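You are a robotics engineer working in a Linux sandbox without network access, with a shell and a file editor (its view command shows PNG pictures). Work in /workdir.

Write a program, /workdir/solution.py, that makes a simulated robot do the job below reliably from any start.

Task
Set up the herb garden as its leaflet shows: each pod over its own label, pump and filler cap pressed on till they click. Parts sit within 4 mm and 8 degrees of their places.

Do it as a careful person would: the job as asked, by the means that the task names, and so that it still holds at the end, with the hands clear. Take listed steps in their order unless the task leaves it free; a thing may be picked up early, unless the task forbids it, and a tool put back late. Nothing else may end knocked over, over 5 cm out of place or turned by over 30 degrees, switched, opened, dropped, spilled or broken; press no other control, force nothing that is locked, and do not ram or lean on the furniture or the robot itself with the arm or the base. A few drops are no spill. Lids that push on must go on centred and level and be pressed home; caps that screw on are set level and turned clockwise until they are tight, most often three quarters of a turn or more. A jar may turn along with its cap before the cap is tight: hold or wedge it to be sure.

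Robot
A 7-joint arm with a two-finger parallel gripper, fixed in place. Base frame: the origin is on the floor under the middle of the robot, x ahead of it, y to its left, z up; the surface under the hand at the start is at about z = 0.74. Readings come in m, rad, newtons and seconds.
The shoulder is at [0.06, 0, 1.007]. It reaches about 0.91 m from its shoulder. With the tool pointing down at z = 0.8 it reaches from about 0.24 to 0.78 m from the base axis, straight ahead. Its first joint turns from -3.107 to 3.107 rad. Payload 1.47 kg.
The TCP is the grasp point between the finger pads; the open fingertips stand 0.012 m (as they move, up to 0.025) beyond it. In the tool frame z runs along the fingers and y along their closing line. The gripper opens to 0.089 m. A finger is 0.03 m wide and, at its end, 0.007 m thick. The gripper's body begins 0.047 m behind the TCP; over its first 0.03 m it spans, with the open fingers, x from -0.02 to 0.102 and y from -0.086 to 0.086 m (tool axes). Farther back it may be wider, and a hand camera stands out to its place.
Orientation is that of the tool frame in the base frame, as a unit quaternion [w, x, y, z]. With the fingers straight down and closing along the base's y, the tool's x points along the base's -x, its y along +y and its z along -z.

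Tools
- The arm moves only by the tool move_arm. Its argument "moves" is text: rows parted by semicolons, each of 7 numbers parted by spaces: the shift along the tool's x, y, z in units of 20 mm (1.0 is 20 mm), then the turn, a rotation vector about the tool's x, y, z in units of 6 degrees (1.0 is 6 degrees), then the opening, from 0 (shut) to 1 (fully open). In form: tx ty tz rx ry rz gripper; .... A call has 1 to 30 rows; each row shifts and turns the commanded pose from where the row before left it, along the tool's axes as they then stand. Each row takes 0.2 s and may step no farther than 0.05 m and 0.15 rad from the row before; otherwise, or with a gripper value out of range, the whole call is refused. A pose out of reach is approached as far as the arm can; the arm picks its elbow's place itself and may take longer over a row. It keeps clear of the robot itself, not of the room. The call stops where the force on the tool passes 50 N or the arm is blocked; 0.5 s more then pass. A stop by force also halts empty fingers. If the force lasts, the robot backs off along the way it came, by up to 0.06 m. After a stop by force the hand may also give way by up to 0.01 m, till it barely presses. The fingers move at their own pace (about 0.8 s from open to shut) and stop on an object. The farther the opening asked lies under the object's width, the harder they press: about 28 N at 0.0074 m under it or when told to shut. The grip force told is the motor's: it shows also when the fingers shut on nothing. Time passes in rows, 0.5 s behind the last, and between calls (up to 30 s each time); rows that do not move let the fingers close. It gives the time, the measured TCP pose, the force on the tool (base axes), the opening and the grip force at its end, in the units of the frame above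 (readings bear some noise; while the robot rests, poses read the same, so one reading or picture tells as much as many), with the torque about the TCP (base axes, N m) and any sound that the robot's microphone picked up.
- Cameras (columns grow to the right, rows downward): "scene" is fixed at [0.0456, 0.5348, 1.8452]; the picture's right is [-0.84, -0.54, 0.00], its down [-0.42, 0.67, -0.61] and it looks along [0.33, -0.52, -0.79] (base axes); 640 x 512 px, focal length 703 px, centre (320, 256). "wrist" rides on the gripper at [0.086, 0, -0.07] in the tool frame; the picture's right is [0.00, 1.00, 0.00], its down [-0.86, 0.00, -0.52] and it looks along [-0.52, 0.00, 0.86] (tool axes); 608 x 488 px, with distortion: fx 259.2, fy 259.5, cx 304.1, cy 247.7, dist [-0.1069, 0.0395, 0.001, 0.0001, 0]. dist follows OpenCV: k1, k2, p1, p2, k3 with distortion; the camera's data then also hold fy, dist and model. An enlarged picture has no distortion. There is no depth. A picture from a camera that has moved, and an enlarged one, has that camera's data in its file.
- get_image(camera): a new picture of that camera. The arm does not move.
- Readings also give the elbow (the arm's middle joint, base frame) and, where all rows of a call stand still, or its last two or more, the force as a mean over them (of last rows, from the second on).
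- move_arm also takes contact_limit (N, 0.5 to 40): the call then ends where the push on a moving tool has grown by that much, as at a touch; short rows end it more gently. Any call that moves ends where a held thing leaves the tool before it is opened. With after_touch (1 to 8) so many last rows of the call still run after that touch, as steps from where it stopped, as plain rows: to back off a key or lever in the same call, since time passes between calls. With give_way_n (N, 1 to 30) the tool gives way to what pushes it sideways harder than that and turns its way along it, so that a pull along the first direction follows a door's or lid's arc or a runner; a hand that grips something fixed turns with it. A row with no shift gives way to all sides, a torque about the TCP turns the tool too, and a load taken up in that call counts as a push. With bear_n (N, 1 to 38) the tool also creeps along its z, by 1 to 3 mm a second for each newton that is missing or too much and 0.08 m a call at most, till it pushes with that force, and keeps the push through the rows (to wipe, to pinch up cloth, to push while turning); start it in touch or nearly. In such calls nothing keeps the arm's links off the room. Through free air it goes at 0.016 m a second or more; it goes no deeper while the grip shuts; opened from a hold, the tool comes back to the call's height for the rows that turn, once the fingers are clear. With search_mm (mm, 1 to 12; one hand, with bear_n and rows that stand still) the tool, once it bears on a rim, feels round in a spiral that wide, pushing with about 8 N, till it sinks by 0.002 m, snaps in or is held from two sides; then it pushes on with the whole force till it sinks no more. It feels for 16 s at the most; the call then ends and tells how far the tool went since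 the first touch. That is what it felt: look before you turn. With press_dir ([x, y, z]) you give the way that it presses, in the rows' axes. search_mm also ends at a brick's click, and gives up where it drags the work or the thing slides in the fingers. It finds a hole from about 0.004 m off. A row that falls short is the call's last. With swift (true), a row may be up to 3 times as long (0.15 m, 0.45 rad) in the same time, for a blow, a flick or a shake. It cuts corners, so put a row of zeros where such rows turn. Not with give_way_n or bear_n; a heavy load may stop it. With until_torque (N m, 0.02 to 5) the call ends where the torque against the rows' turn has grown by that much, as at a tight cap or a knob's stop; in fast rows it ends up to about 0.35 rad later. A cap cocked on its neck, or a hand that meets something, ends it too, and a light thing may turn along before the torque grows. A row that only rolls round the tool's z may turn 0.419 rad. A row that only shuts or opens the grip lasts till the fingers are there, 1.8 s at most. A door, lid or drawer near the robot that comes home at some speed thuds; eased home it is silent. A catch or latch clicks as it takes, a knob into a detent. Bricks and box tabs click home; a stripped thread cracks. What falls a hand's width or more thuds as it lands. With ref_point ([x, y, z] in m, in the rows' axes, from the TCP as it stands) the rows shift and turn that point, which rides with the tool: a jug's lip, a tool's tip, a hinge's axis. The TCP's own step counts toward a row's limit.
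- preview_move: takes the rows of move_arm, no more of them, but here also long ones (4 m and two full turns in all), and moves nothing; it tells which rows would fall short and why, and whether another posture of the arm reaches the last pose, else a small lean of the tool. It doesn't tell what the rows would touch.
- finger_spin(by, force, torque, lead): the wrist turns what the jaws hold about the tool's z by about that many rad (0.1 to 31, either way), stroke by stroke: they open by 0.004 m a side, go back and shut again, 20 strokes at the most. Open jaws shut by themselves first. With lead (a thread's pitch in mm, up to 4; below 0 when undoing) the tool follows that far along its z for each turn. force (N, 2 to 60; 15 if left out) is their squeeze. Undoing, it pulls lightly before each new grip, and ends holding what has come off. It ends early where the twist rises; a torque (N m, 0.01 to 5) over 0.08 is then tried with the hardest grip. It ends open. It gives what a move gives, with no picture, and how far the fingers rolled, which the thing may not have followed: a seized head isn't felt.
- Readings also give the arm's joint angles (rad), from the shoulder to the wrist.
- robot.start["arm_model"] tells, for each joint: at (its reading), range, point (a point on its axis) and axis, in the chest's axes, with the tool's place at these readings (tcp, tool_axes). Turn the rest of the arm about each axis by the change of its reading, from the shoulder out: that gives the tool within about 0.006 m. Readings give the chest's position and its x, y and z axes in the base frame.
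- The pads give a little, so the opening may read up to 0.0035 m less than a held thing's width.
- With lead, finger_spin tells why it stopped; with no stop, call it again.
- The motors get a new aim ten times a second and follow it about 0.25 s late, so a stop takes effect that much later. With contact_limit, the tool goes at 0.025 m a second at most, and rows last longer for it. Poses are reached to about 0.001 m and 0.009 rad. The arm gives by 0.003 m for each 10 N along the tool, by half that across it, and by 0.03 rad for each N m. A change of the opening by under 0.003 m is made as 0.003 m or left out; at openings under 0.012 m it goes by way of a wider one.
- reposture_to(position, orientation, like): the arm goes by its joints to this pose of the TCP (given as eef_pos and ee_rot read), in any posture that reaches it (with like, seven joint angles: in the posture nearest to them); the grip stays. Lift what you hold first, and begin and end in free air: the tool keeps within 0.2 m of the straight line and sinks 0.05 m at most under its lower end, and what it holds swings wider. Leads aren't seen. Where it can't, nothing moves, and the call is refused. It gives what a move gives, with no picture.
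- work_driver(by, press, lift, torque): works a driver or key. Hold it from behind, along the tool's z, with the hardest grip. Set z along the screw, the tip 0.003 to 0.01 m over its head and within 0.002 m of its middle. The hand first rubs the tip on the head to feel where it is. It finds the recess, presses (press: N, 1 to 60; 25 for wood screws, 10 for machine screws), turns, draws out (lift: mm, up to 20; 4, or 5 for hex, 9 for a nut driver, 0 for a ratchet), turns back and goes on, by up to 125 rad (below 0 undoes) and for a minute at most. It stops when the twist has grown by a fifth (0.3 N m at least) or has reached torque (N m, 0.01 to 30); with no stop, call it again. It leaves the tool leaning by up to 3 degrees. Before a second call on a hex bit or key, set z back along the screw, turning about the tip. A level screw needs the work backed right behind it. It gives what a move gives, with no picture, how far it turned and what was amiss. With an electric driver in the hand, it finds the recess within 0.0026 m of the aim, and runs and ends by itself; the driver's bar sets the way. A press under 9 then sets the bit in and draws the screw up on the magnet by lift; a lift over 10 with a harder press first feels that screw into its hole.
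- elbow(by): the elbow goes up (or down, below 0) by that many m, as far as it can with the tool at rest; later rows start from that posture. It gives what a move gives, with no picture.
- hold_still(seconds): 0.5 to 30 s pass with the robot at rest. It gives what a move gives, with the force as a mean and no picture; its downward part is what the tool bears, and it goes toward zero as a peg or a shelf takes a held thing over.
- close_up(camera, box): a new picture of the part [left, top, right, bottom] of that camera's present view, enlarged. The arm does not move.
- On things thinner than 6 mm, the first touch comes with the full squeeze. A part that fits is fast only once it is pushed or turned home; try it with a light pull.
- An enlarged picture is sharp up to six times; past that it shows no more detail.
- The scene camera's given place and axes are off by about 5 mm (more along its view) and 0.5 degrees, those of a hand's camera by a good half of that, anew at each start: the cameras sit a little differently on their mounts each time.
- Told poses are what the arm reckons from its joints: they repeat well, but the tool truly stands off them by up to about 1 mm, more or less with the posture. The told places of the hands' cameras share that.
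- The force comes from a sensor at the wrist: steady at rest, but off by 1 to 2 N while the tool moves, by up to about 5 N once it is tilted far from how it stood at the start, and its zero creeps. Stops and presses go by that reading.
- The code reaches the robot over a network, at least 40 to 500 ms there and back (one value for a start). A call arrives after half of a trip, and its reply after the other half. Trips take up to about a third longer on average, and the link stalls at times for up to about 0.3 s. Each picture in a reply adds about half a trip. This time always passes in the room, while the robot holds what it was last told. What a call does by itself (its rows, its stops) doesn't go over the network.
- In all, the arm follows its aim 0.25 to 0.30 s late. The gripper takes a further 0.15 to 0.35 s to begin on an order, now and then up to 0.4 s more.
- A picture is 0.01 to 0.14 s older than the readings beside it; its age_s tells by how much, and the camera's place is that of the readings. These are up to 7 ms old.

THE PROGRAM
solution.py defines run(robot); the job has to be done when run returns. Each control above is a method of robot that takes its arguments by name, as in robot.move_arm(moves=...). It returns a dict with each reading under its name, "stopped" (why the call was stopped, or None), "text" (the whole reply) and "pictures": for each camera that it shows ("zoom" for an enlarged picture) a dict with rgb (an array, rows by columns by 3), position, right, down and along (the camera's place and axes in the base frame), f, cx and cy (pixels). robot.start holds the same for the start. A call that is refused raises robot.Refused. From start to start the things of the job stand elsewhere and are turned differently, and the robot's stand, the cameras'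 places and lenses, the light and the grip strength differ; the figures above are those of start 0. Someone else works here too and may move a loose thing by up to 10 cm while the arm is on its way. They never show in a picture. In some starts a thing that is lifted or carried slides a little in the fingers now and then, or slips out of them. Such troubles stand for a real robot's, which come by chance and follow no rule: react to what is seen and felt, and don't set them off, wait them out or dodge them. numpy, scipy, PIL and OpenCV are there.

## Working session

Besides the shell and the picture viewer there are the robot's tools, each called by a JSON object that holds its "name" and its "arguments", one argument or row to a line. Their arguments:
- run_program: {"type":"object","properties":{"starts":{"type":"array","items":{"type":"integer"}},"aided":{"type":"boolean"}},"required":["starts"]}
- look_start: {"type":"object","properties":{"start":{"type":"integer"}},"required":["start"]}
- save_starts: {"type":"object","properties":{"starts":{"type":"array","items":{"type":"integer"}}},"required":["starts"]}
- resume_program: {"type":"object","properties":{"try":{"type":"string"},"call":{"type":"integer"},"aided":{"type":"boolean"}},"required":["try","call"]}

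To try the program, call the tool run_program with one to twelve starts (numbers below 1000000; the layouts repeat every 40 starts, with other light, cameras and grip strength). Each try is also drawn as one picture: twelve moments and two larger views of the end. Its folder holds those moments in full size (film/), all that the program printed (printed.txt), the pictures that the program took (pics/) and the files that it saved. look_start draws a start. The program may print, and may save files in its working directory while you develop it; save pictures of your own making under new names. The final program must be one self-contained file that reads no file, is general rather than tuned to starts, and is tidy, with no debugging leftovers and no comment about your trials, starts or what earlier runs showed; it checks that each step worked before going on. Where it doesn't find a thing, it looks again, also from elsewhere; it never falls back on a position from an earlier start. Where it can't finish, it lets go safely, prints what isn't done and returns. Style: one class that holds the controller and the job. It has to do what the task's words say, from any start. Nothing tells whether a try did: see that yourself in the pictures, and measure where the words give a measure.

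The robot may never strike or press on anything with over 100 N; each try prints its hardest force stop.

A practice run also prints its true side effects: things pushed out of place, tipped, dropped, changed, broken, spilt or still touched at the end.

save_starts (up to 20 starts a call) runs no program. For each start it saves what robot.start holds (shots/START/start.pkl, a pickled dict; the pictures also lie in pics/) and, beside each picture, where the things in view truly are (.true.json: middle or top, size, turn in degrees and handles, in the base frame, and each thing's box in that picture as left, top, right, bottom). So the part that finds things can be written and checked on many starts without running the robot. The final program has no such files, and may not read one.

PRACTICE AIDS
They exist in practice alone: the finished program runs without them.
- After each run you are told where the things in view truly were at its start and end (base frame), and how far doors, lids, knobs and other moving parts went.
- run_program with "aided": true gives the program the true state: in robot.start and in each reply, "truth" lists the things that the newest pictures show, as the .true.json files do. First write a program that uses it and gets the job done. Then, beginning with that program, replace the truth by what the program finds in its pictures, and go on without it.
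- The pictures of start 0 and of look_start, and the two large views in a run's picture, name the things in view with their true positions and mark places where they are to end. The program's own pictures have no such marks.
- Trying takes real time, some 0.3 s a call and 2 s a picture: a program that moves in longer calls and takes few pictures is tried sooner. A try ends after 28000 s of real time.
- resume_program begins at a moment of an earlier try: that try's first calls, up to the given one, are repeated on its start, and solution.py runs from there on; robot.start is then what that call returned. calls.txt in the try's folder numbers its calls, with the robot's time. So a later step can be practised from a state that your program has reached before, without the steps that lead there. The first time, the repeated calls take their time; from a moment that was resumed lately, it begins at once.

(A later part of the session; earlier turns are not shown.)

{"name": "run_program", "arguments": {
  "starts": [10,11,12,14,15,16,17,18,19],
  "aided": true
}}

```text
start 10: the program ran to its end; ended at 24 s after 16 calls; force stops 0; side effects: none; picture: runs/011_start10/film.png
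truly, at the start (base frame, m): level float middle [0.331, -0.583, 0.787], turned 141.0 degrees; planter deck middle [0.383, -0.27, 0.761], turned -90.0 degrees; grow basket middle [0.355, 0.069, 0.773], turned 45.0 degrees; basil pod middle [0.707, -0.088, 0.767], turned 25.0 degrees; sprouting dome middle [0.385, -0.056, 0.764], turned -18.0 degrees; grow basket middle [0.453, 0.05, 0.773], turned -90.0 degrees; sage pod middle [0.712, -0.226, 0.767], turned 9.0 degrees; sprouting dome middle [0.463, -0.085, 0.764], turned 6.0 degrees; grow basket middle [0.548, -0.064, 0.773], turned 67.0 degrees; dill pod middle [0.551, 0.08, 0.775], turned -162.0 degrees; sprouting dome middle [0.696, -0.005, 0.762], turned 122.0 degrees; lamp post middle [0.458, -0.47, 0.843], turned -90.0 degrees; grow lamp middle [0.614, -0.534, 0.762], turned 176.0 degrees; water pump middle [0.313, -0.477, 0.766], turned 135.0 degrees; filler cap middle [0.398, -0.539, 0.756], turned -107.0 degrees; garden kit board middle [0.498, -0.27, 0.756], turned -90.0 degrees
truly, at the end (base frame, m): level float middle [0.331, -0.583, 0.787], turned 141.0 degrees; planter deck middle [0.383, -0.27, 0.761], turned -90.0 degrees; grow basket middle [0.355, 0.069, 0.773], turned 45.0 degrees; basil pod middle [0.707, -0.088, 0.767], turned 25.0 degrees; sprouting dome middle [0.385, -0.056, 0.764], turned -18.0 degrees; grow basket middle [0.453, 0.05, 0.773], turned -90.0 degrees; sage pod middle [0.712, -0.226, 0.767], turned 9.0 degrees; sprouting dome middle [0.463, -0.085, 0.764], turned 6.0 degrees; grow basket middle [0.548, -0.064, 0.773], turned 67.0 degrees; dill pod middle [0.551, 0.08, 0.775], turned -162.0 degrees; sprouting dome middle [0.696, -0.005, 0.762], turned 122.0 degrees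; lamp post middle [0.458, -0.47, 0.843], turned -90.0 degrees; grow lamp middle [0.614, -0.534, 0.762], turned 176.0 degrees; water pump middle [0.313, -0.477, 0.766], turned 135.0 degrees; filler cap middle [0.398, -0.539, 0.756], turned -107.0 degrees; planter tank middle [0.575, -0.27, 0.778], turned -90.0 degrees

start 11: the program ran to its end; ended at 30 s after 16 calls; force stops 0; side effects: none; picture: runs/011_start11/film.png
truly, at the start (base frame, m): level float middle [0.48, -0.539, 0.787], turned 64.0 degrees; planter deck middle [0.448, -0.279, 0.761], turned 100.0 degrees; grow basket middle [0.392, 0.039, 0.773], turned 98.0 degrees; basil pod middle [0.772, -0.144, 0.754], turned -90.0 degrees; sprouting dome middle [0.406, -0.061, 0.764], turned 93.0 degrees; grow basket middle [0.503, 0.05, 0.773], turned -90.0 degrees; sage pod middle [0.678, -0.064, 0.775], turned -90.0 degrees; sprouting dome middle [0.523, -0.064, 0.764], turned -143.0 degrees; grow basket middle [0.61, 0.024, 0.773], turned 51.0 degrees; dill pod middle [0.724, 0.076, 0.775], turned 77.0 degrees; sprouting dome middle [0.751, -0.023, 0.761], turned 167.0 degrees; lamp post middle [0.508, -0.47, 0.843], turned -90.0 degrees; grow lamp middle [0.662, -0.547, 0.762], turned -42.0 degrees; water pump middle [0.359, -0.468, 0.766], turned -179.0 degrees; filler cap middle [0.368, -0.571, 0.756], turned -22.0 degrees
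truly, at the end (base frame, m): level float middle [0.48, -0.539, 0.787], turned 64.0 degrees; planter deck middle [0.448, -0.279, 0.761], turned 100.0 degrees; grow basket middle [0.392, 0.039, 0.773], turned 98.0 degrees; basil pod middle [0.772, -0.144, 0.754], turned -90.0 degrees; sprouting dome middle [0.406, -0.061, 0.764], turned 93.0 degrees; grow basket middle [0.503, 0.05, 0.773], turned -90.0 degrees; sage pod middle [0.678, -0.064, 0.775], turned -90.0 degrees; sprouting dome middle [0.523, -0.064, 0.764], turned -143.0 degrees; grow basket middle [0.61, 0.024, 0.773], turned 51.0 degrees; dill pod middle [0.724, 0.076, 0.775], turned 77.0 degrees; sprouting dome middle [0.751, -0.023, 0.761], turned 167.0 degrees; lamp post middle [0.508, -0.47, 0.843], turned -90.0 degrees; grow lamp middle [0.662, -0.547, 0.762], turned -42.0 degrees; water pump middle [0.359, -0.468, 0.766], turned -179.0 degrees; filler cap middle [0.368, -0.571, 0.756], turned -22.0 degrees; planter tank middle [0.625, -0.27, 0.778], turned -90.0 degrees

start 12: the program ran to its end; ended at 24 s after 16 calls; force stops 0; side effects: none; picture: runs/011_start12/film.png
truly, at the start (base frame, m): level float middle [0.296, -0.391, 0.787], turned 150.0 degrees; planter deck middle [0.283, -0.17, 0.761], turned -90.0 degrees; grow basket middle [0.217, 0.16, 0.773], turned -111.0 degrees; basil pod middle [0.542, 0.157, 0.775], turned -19.0 degrees; sprouting dome middle [0.216, 0.059, 0.764], turned 19.0 degrees; grow basket middle [0.353, 0.15, 0.773], turned -90.0 degrees; sage pod middle [0.676, 0.136, 0.767], turned -125.0 degrees; sprouting dome middle [0.308, 0.058, 0.764], turned -93.0 degrees; grow basket middle [0.465, 0.126, 0.773], turned 11.0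 degrees; dill pod middle [0.586, 0.03, 0.775], turned -126.0 degrees; sprouting dome middle [0.426, 0.037, 0.764], turned 46.0 degrees; lamp post middle [0.358, -0.37, 0.843], turned -90.0 degrees; grow lamp middle [0.468, -0.439, 0.762], turned 0.0 degrees; water pump middle [0.368, -0.323, 0.766], turned -11.0 degrees; filler cap middle [0.513, -0.547, 0.754], turned 80.0 degrees; planter tank middle [0.475, -0.17, 0.778], turned -90.0 degrees
truly, at the end (base frame, m): level float middle [0.296, -0.391, 0.787], turned 150.0 degrees; planter deck middle [0.283, -0.17, 0.761], turned -90.0 degrees; grow basket middle [0.217, 0.16, 0.773], turned -111.0 degrees; basil pod middle [0.542, 0.157, 0.775], turned -19.0 degrees; sprouting dome middle [0.216, 0.059, 0.764], turned 19.0 degrees; grow basket middle [0.353, 0.15, 0.773], turned -90.0 degrees; sage pod middle [0.676, 0.136, 0.767], turned -125.0 degrees; sprouting dome middle [0.308, 0.058, 0.764], turned -93.0 degrees; grow basket middle [0.465, 0.126, 0.773], turned 11.0 degrees; dill pod middle [0.586, 0.03, 0.775], turned -126.0 degrees; sprouting dome middle [0.426, 0.037, 0.764], turned 46.0 degrees; lamp post middle [0.358, -0.37, 0.843], turned -90.0 degrees; grow lamp middle [0.468, -0.439, 0.762], turned 0.0 degrees; water pump middle [0.368, -0.323, 0.766], turned -11.0 degrees; filler cap middle [0.513, -0.547, 0.754], turned 80.0 degrees; planter tank middle [0.475, -0.17, 0.778], turned -90.0 degrees

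start 14: the program ran to its end; ended at 27 s after 16 calls; force stops 0; side effects: none; picture: runs/011_start14/film.png
truly, at the start (base frame, m): level float middle [0.376, -0.33, 0.787], turned -108.0 degrees; planter deck middle [0.403, -0.039, 0.761], turned 75.0 degrees; grow basket middle [0.368, 0.25, 0.773], turned -90.0 degrees; basil pod middle [0.682, 0.011, 0.775], turned -11.0 degrees; sprouting dome middle [0.368, 0.165, 0.764], turned -90.0 degrees; grow basket middle [0.462, 0.215, 0.773], turned -156.0 degrees; sage pod middle [0.549, 0.195, 0.775], turned -96.0 degrees; sprouting dome middle [0.654, 0.202, 0.764], turned -172.0 degrees; grow basket middle [0.562, 0.272, 0.773], turned 158.0 degrees; dill pod middle [0.641, 0.264, 0.775], turned 58.0 degrees; sprouting dome middle [0.541, 0.139, 0.764], turned -4.0 degrees; lamp post middle [0.458, -0.27, 0.843], turned -90.0 degrees; grow lamp middle [0.6, -0.373, 0.762], turned -9.0 degrees; water pump middle [0.683, -0.265, 0.766], turned 43.0 degrees; filler cap middle [0.44, -0.438, 0.756], turned 45.0 degrees; garden kit board middle [0.498, -0.07, 0.756], turned -90.0 degrees
truly, at the end (base frame, m): level float middle [0.376, -0.33, 0.787], turned -108.0 degrees; planter deck middle [0.403, -0.039, 0.761], turned 75.0 degrees; grow basket middle [0.368, 0.25, 0.773], turned -90.0 degrees; basil pod middle [0.682, 0.011, 0.775], turned -11.0 degrees; sprouting dome middle [0.368, 0.165, 0.764], turned -90.0 degrees; grow basket middle [0.462, 0.215, 0.773], turned -156.0 degrees; sage pod middle [0.549, 0.195, 0.775], turned -96.0 degrees; sprouting dome middle [0.654, 0.202, 0.764], turned -172.0 degrees; grow basket middle [0.562, 0.272, 0.773], turned 158.0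 degrees; dill pod middle [0.641, 0.264, 0.775], turned 58.0 degrees; sprouting dome middle [0.541, 0.139, 0.764], turned -4.0 degrees; lamp post middle [0.458, -0.27, 0.843], turned -90.0 degrees; grow lamp middle [0.6, -0.373, 0.762], turned -9.0 degrees; water pump middle [0.683, -0.265, 0.766], turned 43.0 degrees; filler cap middle [0.44, -0.438, 0.756], turned 45.0 degrees; planter tank middle [0.575, -0.07, 0.778], turned -90.0 degrees

start 15: the program ran to its end; ended at 31 s after 16 calls; force stops 0; side effects: none; picture: runs/011_start15/film.png
truly, at the start (base frame, m): level float middle [0.318, -0.53, 0.787], turned -33.0 degrees; planter deck middle [0.283, -0.17, 0.761], turned -90.0 degrees; grow basket middle [0.242, 0.151, 0.773], turned 145.0 degrees; basil pod middle [0.639, 0.1, 0.767], turned 62.0 degrees; sprouting dome middle [0.268, 0.065, 0.764], turned -90.0 degrees; grow basket middle [0.353, 0.15, 0.773], turned -90.0 degrees; sage pod middle [0.542, 0.011, 0.775], turned 160.0 degrees; sprouting dome middle [0.353, 0.065, 0.764], turned -90.0 degrees; grow basket middle [0.438, 0.15, 0.773], turned -90.0 degrees; dill pod middle [0.502, 0.151, 0.775], turned -161.0 degrees; sprouting dome middle [0.427, 0.076, 0.764], turned -74.0 degrees; lamp post middle [0.358, -0.37, 0.843], turned -90.0 degrees; grow lamp middle [0.504, -0.446, 0.762], turned -169.0 degrees; water pump middle [0.261, -0.347, 0.766], turned -176.0 degrees; filler cap middle [0.316, -0.402, 0.756], turned -101.0 degrees; planter tank middle [0.475, -0.17, 0.778], turned -90.0 degrees
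truly, at the end (base frame, m): level float middle [0.318, -0.53, 0.787], turned -33.0 degrees; planter deck middle [0.283, -0.17, 0.761], turned -90.0 degrees; grow basket middle [0.242, 0.151, 0.773], turned 145.0 degrees; basil pod middle [0.639, 0.1, 0.767], turned 62.0 degrees; sprouting dome middle [0.268, 0.065, 0.764], turned -90.0 degrees; grow basket middle [0.353, 0.15, 0.773], turned -90.0 degrees; sage pod middle [0.542, 0.011, 0.775], turned 160.0 degrees; sprouting dome middle [0.353, 0.065, 0.764], turned -90.0 degrees; grow basket middle [0.438, 0.15, 0.773], turned -90.0 degrees; dill pod middle [0.502, 0.151, 0.775], turned -161.0 degrees; sprouting dome middle [0.427, 0.076, 0.764], turned -74.0 degrees; lamp post middle [0.358, -0.37, 0.843], turned -90.0 degrees; grow lamp middle [0.504, -0.446, 0.762], turned -169.0 degrees; water pump middle [0.261, -0.347, 0.766], turned -176.0 degrees; filler cap middle [0.316, -0.402, 0.756], turned -101.0 degrees; planter tank middle [0.475, -0.17, 0.778], turned -90.0 degrees

start 16: the program ran to its end; ended at 28 s after 16 calls; force stops 0; side effects: none; picture: runs/011_start16/film.png
truly, at the start (base frame, m): level float middle [0.322, -0.488, 0.787], turned 66.0 degrees; planter deck middle [0.333, -0.12, 0.761], turned -90.0 degrees; grow basket middle [0.328, 0.228, 0.773], turned 0.0 degrees; basil pod middle [0.537, 0.214, 0.775], turned -168.0 degrees; sprouting dome middle [0.318, 0.115, 0.764], turned -90.0 degrees; grow basket middle [0.403, 0.2, 0.773], turned -90.0 degrees; sage pod middle [0.499, 0.067, 0.775], turned -163.0 degrees; sprouting dome middle [0.403, 0.115, 0.764], turned -90.0 degrees; grow basket middle [0.49, 0.149, 0.773], turned 159.0 degrees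; dill pod middle [0.631, 0.121, 0.775], turned 21.0 degrees; sprouting dome middle [0.648, 0.241, 0.76], turned -31.0 degrees; lamp post middle [0.408, -0.32, 0.843], turned -90.0 degrees; grow lamp middle [0.518, -0.389, 0.762], turned 0.0 degrees; water pump middle [0.291, -0.305, 0.766], turned 28.0 degrees; filler cap middle [0.415, -0.495, 0.754], turned -89.0 degrees; egg cup middle [0.553, -0.59, 0.762], turned -90.0 degrees
truly, at the end (base frame, m): level float middle [0.322, -0.488, 0.787], turned 66.0 degrees; planter deck middle [0.333, -0.12, 0.761], turned -90.0 degrees; grow basket middle [0.328, 0.228, 0.773], turned 0.0 degrees; basil pod middle [0.537, 0.214, 0.775], turned -168.0 degrees; sprouting dome middle [0.318, 0.115, 0.764], turned -90.0 degrees; grow basket middle [0.403, 0.2, 0.773], turned -90.0 degrees; sage pod middle [0.499, 0.067, 0.775], turned -163.0 degrees; sprouting dome middle [0.403, 0.115, 0.764], turned -90.0 degrees; grow basket middle [0.49, 0.149, 0.773], turned 159.0 degrees; dill pod middle [0.631, 0.121, 0.775], turned 21.0 degrees; sprouting dome middle [0.648, 0.241, 0.76], turned -31.0 degrees; lamp post middle [0.408, -0.32, 0.843], turned -90.0 degrees; grow lamp middle [0.518, -0.389, 0.762], turned 0.0 degrees; water pump middle [0.291, -0.305, 0.766], turned 28.0 degrees; filler cap middle [0.415, -0.495, 0.754], turned -89.0 degrees; planter tank middle [0.525, -0.12, 0.778], turned -90.0 degrees

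start 17: the program ran to its end; ended at 25 s after 16 calls; force stops 0; side effects: none; picture: runs/011_start17/film.png
truly, at the start (base frame, m): level float middle [0.398, -0.602, 0.779], turned 149.0 degrees; planter deck middle [0.383, -0.22, 0.761], turned -90.0 degrees; grow basket middle [0.326, 0.108, 0.773], turned -88.0 degrees; basil pod middle [0.683, -0.191, 0.775], turned -171.0 degrees; sprouting dome middle [0.337, 0.031, 0.764], turned 105.0 degrees; grow basket middle [0.454, 0.09, 0.773], turned 39.0 degrees; sage pod middle [0.557, 0.015, 0.775], turned 161.0 degrees; sprouting dome middle [0.653, -0.023, 0.764], turned 76.0 degrees; grow basket middle [0.538, 0.1, 0.773], turned -90.0 degrees; dill pod middle [0.482, -0.029, 0.775], turned -121.0 degrees; sprouting dome middle [0.715, 0.114, 0.756], turned 19.0 degrees; lamp post middle [0.458, -0.42, 0.843], turned -90.0 degrees; grow lamp middle [0.617, -0.535, 0.762], turned 10.0 degrees; water pump middle [0.42, -0.402, 0.766], turned 1.0 degrees; filler cap middle [0.331, -0.589, 0.756], turned -95.0 degrees; planter tank middle [0.575, -0.22, 0.778], turned -90.0 degrees
truly, at the end (base frame, m): level float middle [0.398, -0.602, 0.779], turned 149.0 degrees; planter deck middle [0.383, -0.22, 0.761], turned -90.0 degrees; grow basket middle [0.326, 0.108, 0.773], turned -88.0 degrees; basil pod middle [0.683, -0.191, 0.775], turned -171.0 degrees; sprouting dome middle [0.337, 0.031, 0.764], turned 105.0 degrees; grow basket middle [0.454, 0.09, 0.773], turned 39.0 degrees; sage pod middle [0.557, 0.015, 0.775], turned 161.0 degrees; sprouting dome middle [0.653, -0.023, 0.764], turned 76.0 degrees; grow basket middle [0.538, 0.1, 0.773], turned -90.0 degrees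; dill pod middle [0.482, -0.029, 0.775], turned -121.0 degrees; sprouting dome middle [0.715, 0.114, 0.756], turned 19.0 degrees; lamp post middle [0.458, -0.42, 0.843], turned -90.0 degrees; grow lamp middle [0.617, -0.535, 0.762], turned 10.0 degrees; water pump middle [0.42, -0.402, 0.766], turned 1.0 degrees; filler cap middle [0.331, -0.589, 0.756], turned -95.0 degrees; planter tank middle [0.575, -0.22, 0.778], turned -90.0 degrees

start 18: the program ran to its end; ended at 30 s after 17 calls; force stops 0; side effects: none; picture: runs/011_start18/film.png
truly, at the start (base frame, m): level float middle [0.479, -0.397, 0.787], turned 108.0 degrees; planter deck middle [0.433, -0.12, 0.761], turned -90.0 degrees; grow basket middle [0.428, 0.196, 0.773], turned 56.0 degrees; basil pod middle [0.73, -0.077, 0.775], turned -8.0 degrees; sprouting dome middle [0.377, 0.093, 0.764], turned -105.0 degrees; grow basket middle [0.627, 0.1, 0.773], turned 66.0 degrees; sage pod middle [0.472, 0.114, 0.775], turned 17.0 degrees; sprouting dome middle [0.579, 0.185, 0.764], turned -129.0 degrees; grow basket middle [0.656, 0.215, 0.773], turned 174.0 degrees; dill pod middle [0.783, 0.174, 0.767], turned 145.0 degrees; sprouting dome middle [0.548, 0.085, 0.764], turned -4.0 degrees; lamp post middle [0.508, -0.32, 0.843], turned -90.0 degrees; grow lamp middle [0.658, -0.372, 0.762], turned 162.0 degrees; water pump middle [0.521, -0.031, 0.766], turned 82.0 degrees; filler cap middle [0.608, -0.497, 0.754], turned -73.0 degrees; folded yellow t-shirt middle [0.504, 0.39, 0.771], turned -89.0 degrees
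truly, at the end (base frame, m): level float middle [0.479, -0.397, 0.787], turned 108.0 degrees; planter deck middle [0.433, -0.12, 0.761], turned -90.0 degrees; grow basket middle [0.428, 0.196, 0.773], turned 56.0 degrees; basil pod middle [0.73, -0.077, 0.775], turned -8.0 degrees; sprouting dome middle [0.377, 0.093, 0.764], turned -105.0 degrees; grow basket middle [0.627, 0.1, 0.773], turned 66.0 degrees; sage pod middle [0.472, 0.114, 0.775], turned 17.0 degrees; sprouting dome middle [0.579, 0.185, 0.764], turned -129.0 degrees; grow basket middle [0.656, 0.215, 0.773], turned 174.0 degrees; dill pod middle [0.783, 0.174, 0.767], turned 145.0 degrees; sprouting dome middle [0.548, 0.085, 0.764], turned -4.0 degrees; lamp post middle [0.508, -0.32, 0.843], turned -90.0 degrees; grow lamp middle [0.658, -0.372, 0.762], turned 162.0 degrees; water pump middle [0.521, -0.031, 0.766], turned 82.0 degrees; filler cap middle [0.608, -0.497, 0.754], turned -73.0 degrees; planter tank middle [0.625, -0.12, 0.778], turned -90.0 degrees

start 19: the program ran to its end; ended at 30 s after 17 calls; force stops 0; side effects: none; picture: runs/011_start19/film.png
truly, at the start (base frame, m): level float middle [0.561, -0.574, 0.787], turned 157.0 degrees; planter deck middle [0.433, -0.22, 0.761], turned -90.0 degrees; grow basket middle [0.418, 0.1, 0.773], turned -90.0 degrees; basil pod middle [0.708, 0.031, 0.775], turned 12.0 degrees; sprouting dome middle [0.397, -0.01, 0.764], turned -126.0 degrees; grow basket middle [0.503, 0.1, 0.773], turned -90.0 degrees; sage pod middle [0.515, -0.192, 0.775], turned 166.0 degrees; sprouting dome middle [0.503, 0.015, 0.764], turned -90.0 degrees; grow basket middle [0.588, 0.1, 0.773], turned -90.0 degrees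; dill pod middle [0.643, 0.024, 0.775], turned -79.0 degrees; sprouting dome middle [0.678, 0.096, 0.764], turned 3.0 degrees; lamp post middle [0.508, -0.42, 0.843], turned -90.0 degrees; grow lamp middle [0.618, -0.489, 0.762], turned 0.0 degrees; water pump middle [0.419, -0.439, 0.766], turned 72.0 degrees; filler cap middle [0.464, -0.567, 0.756], turned -129.0 degrees; folded yellow t-shirt middle [0.504, 0.29, 0.771], turned -89.0 degrees
truly, at the end (base frame, m): level float middle [0.561, -0.574, 0.787], turned 157.0 degrees; planter deck middle [0.433, -0.22, 0.761], turned -90.0 degrees; grow basket middle [0.418, 0.1, 0.773], turned -90.0 degrees; basil pod middle [0.708, 0.031, 0.775], turned 12.0 degrees; sprouting dome middle [0.397, -0.01, 0.764], turned -126.0 degrees; grow basket middle [0.503, 0.1, 0.773], turned -90.0 degrees; sage pod middle [0.515, -0.192, 0.775], turned 166.0 degrees; sprouting dome middle [0.503, 0.015, 0.764], turned -90.0 degrees; grow basket middle [0.588, 0.1, 0.773], turned -90.0 degrees; dill pod middle [0.643, 0.024, 0.775], turned -79.0 degrees; sprouting dome middle [0.678, 0.096, 0.764], turned 3.0 degrees; lamp post middle [0.508, -0.42, 0.843], turned -90.0 degrees; grow lamp middle [0.618, -0.489, 0.762], turned 0.0 degrees; water pump middle [0.419, -0.439, 0.766], turned 72.0 degrees; filler cap middle [0.464, -0.567, 0.756], turned -129.0 degrees; planter tank middle [0.625, -0.22, 0.778], turned -90.0 degrees
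```

```bash
cd /workdir; ls; ls src dev runs
```

```text
dev
pics
runs
shots
solution.py
src
start0
dev:
hook_survey.py
lib0.py
meas.py
mont.py
sm.py

runs:
002_start0
003_start0
004_start0
005_start0
006_start1
007_start1
008_start0
008_start2
009_start11
009_start13
010_start0
010_start1
010_start2
010_start3
010_start4
010_start5
010_start6
010_start7
010_start8
010_start9
011_start10
011_start11
011_start12
011_start14
011_start15
011_start16
011_start17
011_start18
011_start19

src:
a_head.py
c_motion.py
```

```bash
cd /workdir; cat src/a_head.py; cat src/c_motion.py; cat dev/hook_survey.py
```

```text
"""Sets up the herb garden kit in the order of its leaflet.

Parts are found by fitting their outlines to pictures of the hand camera, which is first
calibrated on the tank and on the fingers. Grips and routes are chosen with a model of the
hand, the arm and the bench. Poses are 4 x 4 matrices; lengths are in metres.
"""
from itertools import product
from types import SimpleNamespace as Record

import cv2
import numpy as np
from numpy.linalg import inv, norm
from scipy.spatial.transform import Rotation

UP = np.array([0.0, 0.0, 1.0])
DOWN = np.diag([-1.0, 1.0, -1.0, 1.0])
FULL_OPENING = 0.0888
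BOARD_THICKNESS = 0.008
BOARD_LEVEL = 0.74 + BOARD_THICKNESS


def pose(shift=(0, 0, 0), turn=(0, 0, 0)):
    """A pose from a shift and a rotation vector."""
    matrix = np.eye(4)
    matrix[:3, :3] = cv2.Rodrigues(np.array(turn, float))[0]
    matrix[:3, 3] = shift
    return matrix


def spin(degrees):
    return pose(turn=np.radians(degrees) * UP)


def pitch(degrees):
    return pose(turn=(0, np.radians(degrees), 0))


def raised(frame, height):
    return pose(height * UP) @ frame


def carry(frame, points):
    """Points of a frame, given in the frame's parent."""
    return np.asarray(points) @ frame[:3, :3].T + frame[:3, 3]


def turn_of(frame):
    return Rotation.from_matrix(frame[..., :3, :3]).as_rotvec()


def unit(vectors):
    return vectors / np.maximum(norm(vectors, axis=-1, keepdims=True), 1e-12)


def wrap(angle):
    return (angle + np.pi) % (2 * np.pi) - np.pi


def swing(start, end):
    """The rotation vector of the shortest turn from one direction to another."""
    axis = np.cross(start, end)
    return unit(axis) * np.arctan2(norm(axis), start @ end)


def tilt_of(frame):
    return np.degrees(np.arccos(np.clip(frame[2, 2], -1, 1)))


def box(xs, ys, zs):
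    """A solid: its middle's pose, its half sizes and whether it is round about z."""
    low, high = np.sort(np.array([xs, ys, zs], float)).T
    return pose((low + high) / 2), (high - low) / 2, False


def drum(radius, zs, x=0.0, y=0.0):
    return box((x - radius, x + radius), (y - radius, y + radius), zs)[:2] + (True,)


def placed(frame, solids):
    return [(frame @ middle, half, rounded) for middle, half, rounded in solids]


def distance(points, solids):
    """How far points lie outside the nearest of the solids; below zero inside."""
    nearest = np.full(points.shape[:-1], 1.0)
    for middle, half, rounded in solids:
        over = abs((points - middle[:3, 3]) @ middle[:3, :3])
        if rounded:
            over[..., 0], over[..., 1] = np.hypot(over[..., 0], over[..., 1]), -1
        over -= half
        gap = norm(np.maximum(over, 0), axis=-1) + np.minimum(over.max(-1), 0)
        nearest = np.minimum(nearest, gap)
    return nearest


def hidden(points, eye, solids):
    """Which points have one of the solids between them and the eye."""
    blocked = np.zeros(len(points), bool)
    for middle, half, rounded in solids:
        start = (points - middle[:3, 3]) @ middle[:3, :3]
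        ray = (eye - points) @ middle[:3, :3] + 1e-9
        planes = np.stack([(-half - start) / ray, (half - start) / ray])
        enter, leave = planes.min(0).max(1), planes.max(0).min(1)
        if rounded:
            square = (ray[:, :2] ** 2).sum(1)
            closest = -(start[:, :2] * ray[:, :2]).sum(1) / square
            inside = closest ** 2 - ((start[:, :2] ** 2).sum(1) - half[0] ** 2) / square
            chord = np.sqrt(np.maximum(inside, 0))
            enter, leave = np.maximum(enter, closest - chord), np.minimum(leave, closest + chord)
        blocked |= np.maximum(enter, 0) + 0.001 / norm(ray, axis=1) < np.minimum(leave, 1)
    return blocked


def balls(solids):
    """Balls (x, y, z, radius) that stand in for solids when clearances are worked out."""
    found = []
    for middle, half, rounded in solids:
        radius = half.min()
        steps = [np.linspace(radius - h, h - radius, 1 + int(np.ceil(
            2 * (h - radius) / max(1.5 * radius, 0.008) - 1e-6))) for h in half]
        inner = np.array(list(product(*steps)))
        if rounded:
            inner[:, :2] /= np.maximum(norm(inner[:, :2], axis=1, keepdims=True)
                                       / (half[0] - radius + 1e-9), 1)
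        else:
            corners = np.array(list(product((-1, 1), repeat=3))) * (half - radius / 5)
            found.append(np.c_[carry(middle, corners), np.full(8, radius / 5)])
        found.append(np.c_[carry(middle, inner), np.full(len(inner), radius)])
    return np.vstack(found)


def tip_reach(opening):
    """How far the fingertips stand beyond the TCP; the fingers swing on 55 mm links."""
    return np.sqrt(0.055 ** 2 - (0.0355 - (FULL_OPENING - opening) / 2) ** 2) - 0.0298


def finger_solids(opening):
    tip, solids = tip_reach(opening), []
    knuckle = np.array([0.046 + 0.39 * opening, -0.036 - 0.35 * opening])
    for side in (-1, 1):
        face = side * opening / 2
        solids += [box((-0.0155, 0.0155), (face, face + side * 0.007), (tip - 0.039, tip)),
                   box((-0.009, 0.009), (face + side * 0.006, face + side * 0.014),
                       (tip - 0.039, tip - 0.008)),
                   box((-0.014, 0.014), (face + side * 0.003, face + side * 0.018),
                       (tip - 0.06, tip - 0.038)),
                   box((-0.007, 0.007), (face + side * 0.014, side * (knuckle[0] + 0.007)),
                       (knuckle[1] - 0.012, (knuckle[1] + tip - 0.03) / 2))]
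    return solids


HAND_BODY = [box((-0.027, 0.027), (-0.051, 0.051), (-0.1, -0.047)),
             box((-0.036, 0.036), (-0.05, 0.05), (-0.15, -0.095)),
             box((-0.057, -0.03), (-0.022, 0.022), (-0.12, -0.08)),
             drum(0.04, (-0.29, -0.13))]
HAND_CAMERA = [box((0.076, 0.108), (-0.014, 0.014), (-0.098, -0.061)),
               box((0.04, 0.085), (-0.008, 0.008), (-0.125, -0.09))]


def line(start, end, shade=0, count=10):
    """Samples of an edge: place, direction, and shade (1: brighter to its left, -1: darker)."""
    start, end = np.array(start, float), np.array(end, float)
    places = start + np.outer(np.linspace(0.08, 0.92, count), end - start)
    return np.c_[places, np.tile(unit(end - start), (count, 1)), np.full(count, shade)]


def rectangle(xs, ys, z, shade=0, spacing=0.008):
    corners = np.array([(xs[0], ys[0], z), (xs[1], ys[0], z), (xs[1], ys[1], z), (xs[0], ys[1], z)])
    return np.vstack([line(a, b, shade, max(5, int(norm(b - a) / spacing)))
                      for a, b in zip(corners, np.roll(corners, -1, 0))])


def circle(radius, z, shade=0, x=0.0, y=0.0, count=40):
    angle = np.arange(count) * 2 * np.pi / count
    cos, sin, one = np.cos(angle), np.sin(angle), np.ones(count)
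    return np.c_[x + radius * cos, y + radius * sin, z * one, -sin, cos, 0 * one, shade * one]


# The kit, in the tank's frame: the origin lies under the tank's middle, x points to its socket.
PEG, CUP, NECK, SOCKET = (-0.018, -0.095), (0.026, -0.116), (-0.02, -0.112), (0.072, 0.0)
HOLES = (0.095, 0.025, -0.045)
TANK_SOLIDS = [box((-0.055, 0.055), (-0.15, 0.15), (0, 0.004)),
               box((-0.055, -0.048), (-0.15, 0.15), (0, 0.06)),
               box((0.048, 0.055), (-0.15, 0.15), (0, 0.06)),
               box((-0.055, 0.055), (-0.15, -0.143), (0, 0.06)),
               box((-0.055, 0.055), (0.143, 0.15), (0, 0.06)),
               box((0.054, 0.09), (-0.018, 0.018), (0, 0.06)),
               drum(0.014, (0, 0.03), *CUP)]
BOARD = box((-0.25, 0.13), (-0.37, 0.37), (-BOARD_THICKNESS, 0))
TABLE = box((-0.8, 0.6), (-1.2, 1.2), (-0.1, -BOARD_THICKNESS))
POST_STAND = pose((-0.1, -0.2, 0))
STAND_BLOCK = placed(POST_STAND, [box((-0.018, 0.018), (-0.018, 0.018), (0, 0.024))])[0]
LEAFLET = placed(pose((0.193, 0.03, -BOARD_THICKNESS)) @ pitch(26),
                 [box((0, 0.03), (-0.212, 0.212), (-0.02, 0.3))])[0]
ROBOT_COLUMN = [drum(0.07, (0.6, 0.9), 0.06), drum(0.095, (0.88, 1.07), 0.06)]

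    # ---- The arm ----

    def note(self, reply):
        """Takes over the readings of a reply."""
        w, x, y, z = reply["ee_rot"]
        self.tool = pose(reply["eef_pos"], Rotation.from_quat([x, y, z, w]).as_rotvec())
        self.joints = np.array(reply["joint angles"])
        self.width = reply["width"]
        self.force = np.array(reply["wrist_force"])
        self.clicked |= "click" in str(reply.get("sound", "")).lower()
        return reply

    def chain(self, joints):
        """The tool's poses and the joints' places and axes for rows of joint angles."""
        model = self.robot.start["arm_model"]
        frames = np.tile(pose(self.robot.start["chest position"]), (len(joints), 1, 1))
        places, axes = [], []
        for point, axis, angle in zip(np.array(model["point"]), np.array(model["axis"]),
                                      (joints - model["at"]).T):
            places.append(frames[:, :3, :3] @ point + frames[:, :3, 3])
            axes.append(frames[:, :3, :3] @ axis)
            step = np.tile(np.eye(4), (len(joints), 1, 1))
            step[:, :3, :3] = Rotation.from_rotvec(np.outer(angle, axis)).as_matrix()
            step[:, :3, 3] = point - step[:, :3, :3] @ point
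            frames = frames @ step
        tool = pose(model["tcp"], Rotation.from_matrix(np.array(model["tool_axes"]).T).as_rotvec())
        return frames @ tool, np.stack(places, 1), np.stack(axes, 1)

    def postures(self, tools):
        """Joint angles with the elbow on top for tool poses, and how much room the joints keep."""
        bearing = np.arctan2(tools[:, 1, 3], tools[:, 0, 3] - 0.06)
        heading = np.array([self.heading(tool)[0] for tool in tools])
        joints = np.tile([0.0, 0.2, 0.0, 1.6, 0.0, 1.35, 0.0], (len(tools), 1))
        joints[:, 0], joints[:, 6] = bearing, wrap(np.pi + bearing - heading)
        for _ in range(25):
            reached, places, axes = self.chain(joints)
            error = np.c_[tools[:, :3, 3] - reached[:, :3, 3],
                          0.3 * turn_of(tools @ inv(reached))]
            lever = np.cross(axes, reached[:, None, :3, 3] - places)
            slope = np.concatenate([lever, 0.3 * axes], 2)
            slope[:, 2] = 0
            step = (slope @ np.linalg.solve(slope.transpose(0, 2, 1) @ slope + 1e-4 * np.eye(6),
                                            error[..., None]))[..., 0]
            joints += step / np.maximum(abs(step).max(1, keepdims=True) / 0.4, 1)
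            joints[:, 3] = np.maximum(joints[:, 3], 0.35)
        joints[:, 6] = wrap(joints[:, 6])
        low, high = np.array(self.robot.start["arm_model"]["range"]).T
        low[3], low[5] = 0.45, 0.15
        room = np.minimum(joints - low, high - joints).min(1)
        return joints, np.where(norm(error, axis=1) < 0.002, room, -1.0)

    @staticmethod
    def heading(tool):
        """A tool pose's turn about the vertical, and the lean that follows it."""
        lean = swing(-UP, tool[:3, 2])
        return turn_of(pose(turn=-lean) @ tool @ DOWN)[2], lean

    def arm_clearance(self, joints, solids):
        places = self.chain(joints)[1]
        share = np.linspace(0, 1, 7)[:, None]
        forearm = places[:, None, 3] * (1 - share) + places[:, None, 5] * share
        return distance(forearm, solids).min(1) - 0.06

    @staticmethod
    def clearance(tools, shape, solids):
        """The least gap between solids and balls that ride with the tool, for each tool pose."""
        points = shape[:, :3] @ tools[:, :3, :3].transpose(0, 2, 1) + tools[:, None, :3, 3]
        middle = points.reshape(-1, 3).mean(0)
        spread = norm(points - middle, axis=-1).max() + 0.08
        near = [solid for solid in solids if distance(middle[None], [solid])[0] < spread]
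        return (distance(points, near) - shape[:, 3]).min(1)

    def send(self, tools, opening=None, rests=0, **options):
        """Moves through tool poses, one a row; gives why the arm stopped, if it did."""
        if opening is not None:
            self.opening = float(np.clip(opening, 0, FULL_OPENING))
        rows, before = [], self.tool
        for tool in tools:
            step = inv(before) @ tool
            rows.append([*step[:3, 3] / 0.02, *turn_of(step) / np.radians(6)])
            before = tool
        rows += [[0] * 6] * rests
        for first in range(0, len(rows), 30):
            moves = "; ".join(" ".join(f"{value:.4f}" for value in [*row, self.opening / FULL_OPENING])
                              for row in rows[first:first + 30])
            stopped = self.note(self.robot.move_arm(moves=moves, **options))["stopped"]
            if stopped:
                return stopped
        return None

    def between(self, start, end, stride, whole_turns=0):
        """Evenly spaced tool poses from one pose to another."""
        (first, first_lean), (last, last_lean) = self.heading(start), self.heading(end)
        turn = wrap(last - first) + 2 * np.pi * whole_turns
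        shift = end[:3, 3] - start[:3, 3]
        count = int(max(norm(shift) / stride, (abs(turn) + norm(last_lean - first_lean)) / 0.135)) + 1
        return [pose(start[:3, 3] + share * shift, first_lean + share * (last_lean - first_lean))
                @ pose(turn=(first + share * turn) * UP) @ DOWN
                for share in np.arange(1, count + 1) / count]

    def straight(self, goal, stride=0.02, **options):
        return self.send(self.between(self.tool, goal, stride), **options)

    def settle(self, goal, within=0.0003):
        """Takes out what is left of the pose's error after a move."""
        for _ in range(3):
            error = inv(self.tool) @ goal
            if norm(error[:3, 3]) < within and norm(turn_of(error)) < 8 * within:
                break
            if self.straight(goal, rests=1):
                break

    def set_fingers(self, opening):
        self.send([], opening, rests=1)

    def routes(self, goal):
        """Ways up, across and down to a pose, the lowest first."""
        start = self.tool
        joints = self.postures(np.array([start, goal]))[0]
        roll = self.joints[6] + wrap(joints[0, 6] - self.joints[6])
        turn = joints[1, 0] - joints[0, 0] - joints[1, 6] + roll
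        shortest = wrap(self.heading(goal)[0] - self.heading(start)[0])
        whole_turns = round((turn - shortest) / (2 * np.pi))
        stride = 0.04 if self.held is None else 0.025
        lowest = max(start[2, 3], goal[2, 3])
        for height, reach in product(np.arange(lowest, max(lowest + 0.01, 1.2), 0.03), (0.0, 0.06)):
            corners = []
            for end in (start, goal):
                outward = end[:3, 3] * (1, 1, 0)
                corner = raised(end, height - end[2, 3])
                corner[:3, 3] -= unit(outward) * reach * np.sign(norm(outward) - 0.45)
                corners.append(corner)
            yield (self.between(start, corners[0], stride) + corners[:1]
                   + self.between(*corners, stride, whole_turns) + corners[1:]
                   + self.between(corners[1], goal, stride))

    def travel(self, goal, opening=None):
        """Goes to a pose along the lowest route that keeps well clear of everything."""
        opening = self.opening if opening is None else opening
        solids = self.obstacles()
        shape = finger_solids(self.width) + HAND_BODY + HAND_CAMERA
        if self.held is None:
            shape += finger_solids(opening)
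        else:
            shape += placed(self.in_hand, SHAPES[self.held.kind].solids)
        shape = balls(shape)
        ends = self.clearance(np.array([self.tool, goal]), shape, solids).min()
        wanted, best = min(0.02, ends - 0.001), (-np.inf, None)
        for route in self.routes(goal):
            tools = np.array(route)
            halves = tools.copy()
            halves[1:, :3, 3] = (tools[1:, :3, 3] + tools[:-1, :3, 3]) / 2
            gap = self.clearance(np.concatenate([tools, halves]), shape, solids).min()
            if gap <= best[0]:
                continue
            joints, room = self.postures(tools)
            gap = min(gap, self.arm_clearance(joints, solids[len(ROBOT_COLUMN):]).min())
            gap -= 0.01 * (room.min() < -0.3)
            if gap > best[0]:
                best = gap, route
            if gap >= wanted:
                break
        if best[0] < min(0.002, wanted):
            raise Setback("no clear route")
        stopped = self.send(best[1], opening, rests=1)
        if stopped or norm(self.tool[:3, 3] - goal[:3, 3]) > 0.01:
            raise Setback(f"the arm did not get there ({stopped})")

class Setback(Exception): pass
def run(robot):
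    import pickle,time
    j=HerbGarden.__new__(HerbGarden); j.robot=robot; j.clicked=False; j.held=None; j.opening=FULL_OPENING; j.note(robot.start)
    post=[t for t in robot.start['truth'] if t['name']=='lamp post'][0]['centre']
    tank=pose((post[0]+.1,post[1]+.2,.748))
    j.obstacles=lambda: ROBOT_COLUMN+placed(tank,TANK_SOLIDS+[BOARD,TABLE,LEAFLET,box((-.11,-.09),(-.21,-.19),(0,.19))])
    shots=[]; log=[]
    def snap(name,b,cam='wrist'):
        r=robot.close_up(camera=cam,box=b); z=dict(r['pictures']['zoom'],name=name,tool=j.tool.copy(),w=j.width); shots.append(z)
    snap('scene',[0,0,640,512],'scene')
    for k,(x,y,yaw,slant) in enumerate([(-.06,-.27,90,-10),(-.06,0,90,5),(-.06,.26,90,25),(0,.26,270,-10),(0,0,270,5),(0,-.27,270,25)]):
        R=spin(yaw)@pitch(16-slant)@DOWN
        ray=(spin(yaw)@pitch(-slant))[:3,:3]@-UP
        goal=tank@pose(np.array([x,y,0])-.4*ray)@R@pose((-.086,0,.07))
        while j.postures(goal[None])[1][0]<.1: goal[:2,3]+=.02*unit(np.array([.42,0])-goal[:2,3])
        j.travel(goal); log.append((j.joints,j.postures(goal[None])[1]))
        snap(f'{k}',[129,35,479,315])
        if k in(1,4): snap(f'{k}f',[164,180,444,404])
    pickle.dump(dict(shots=shots,truth=robot.start['truth'],tank=tank,log=log,start={k:v for k,v in robot.start.items()}),open('survey.pkl','wb'))
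```

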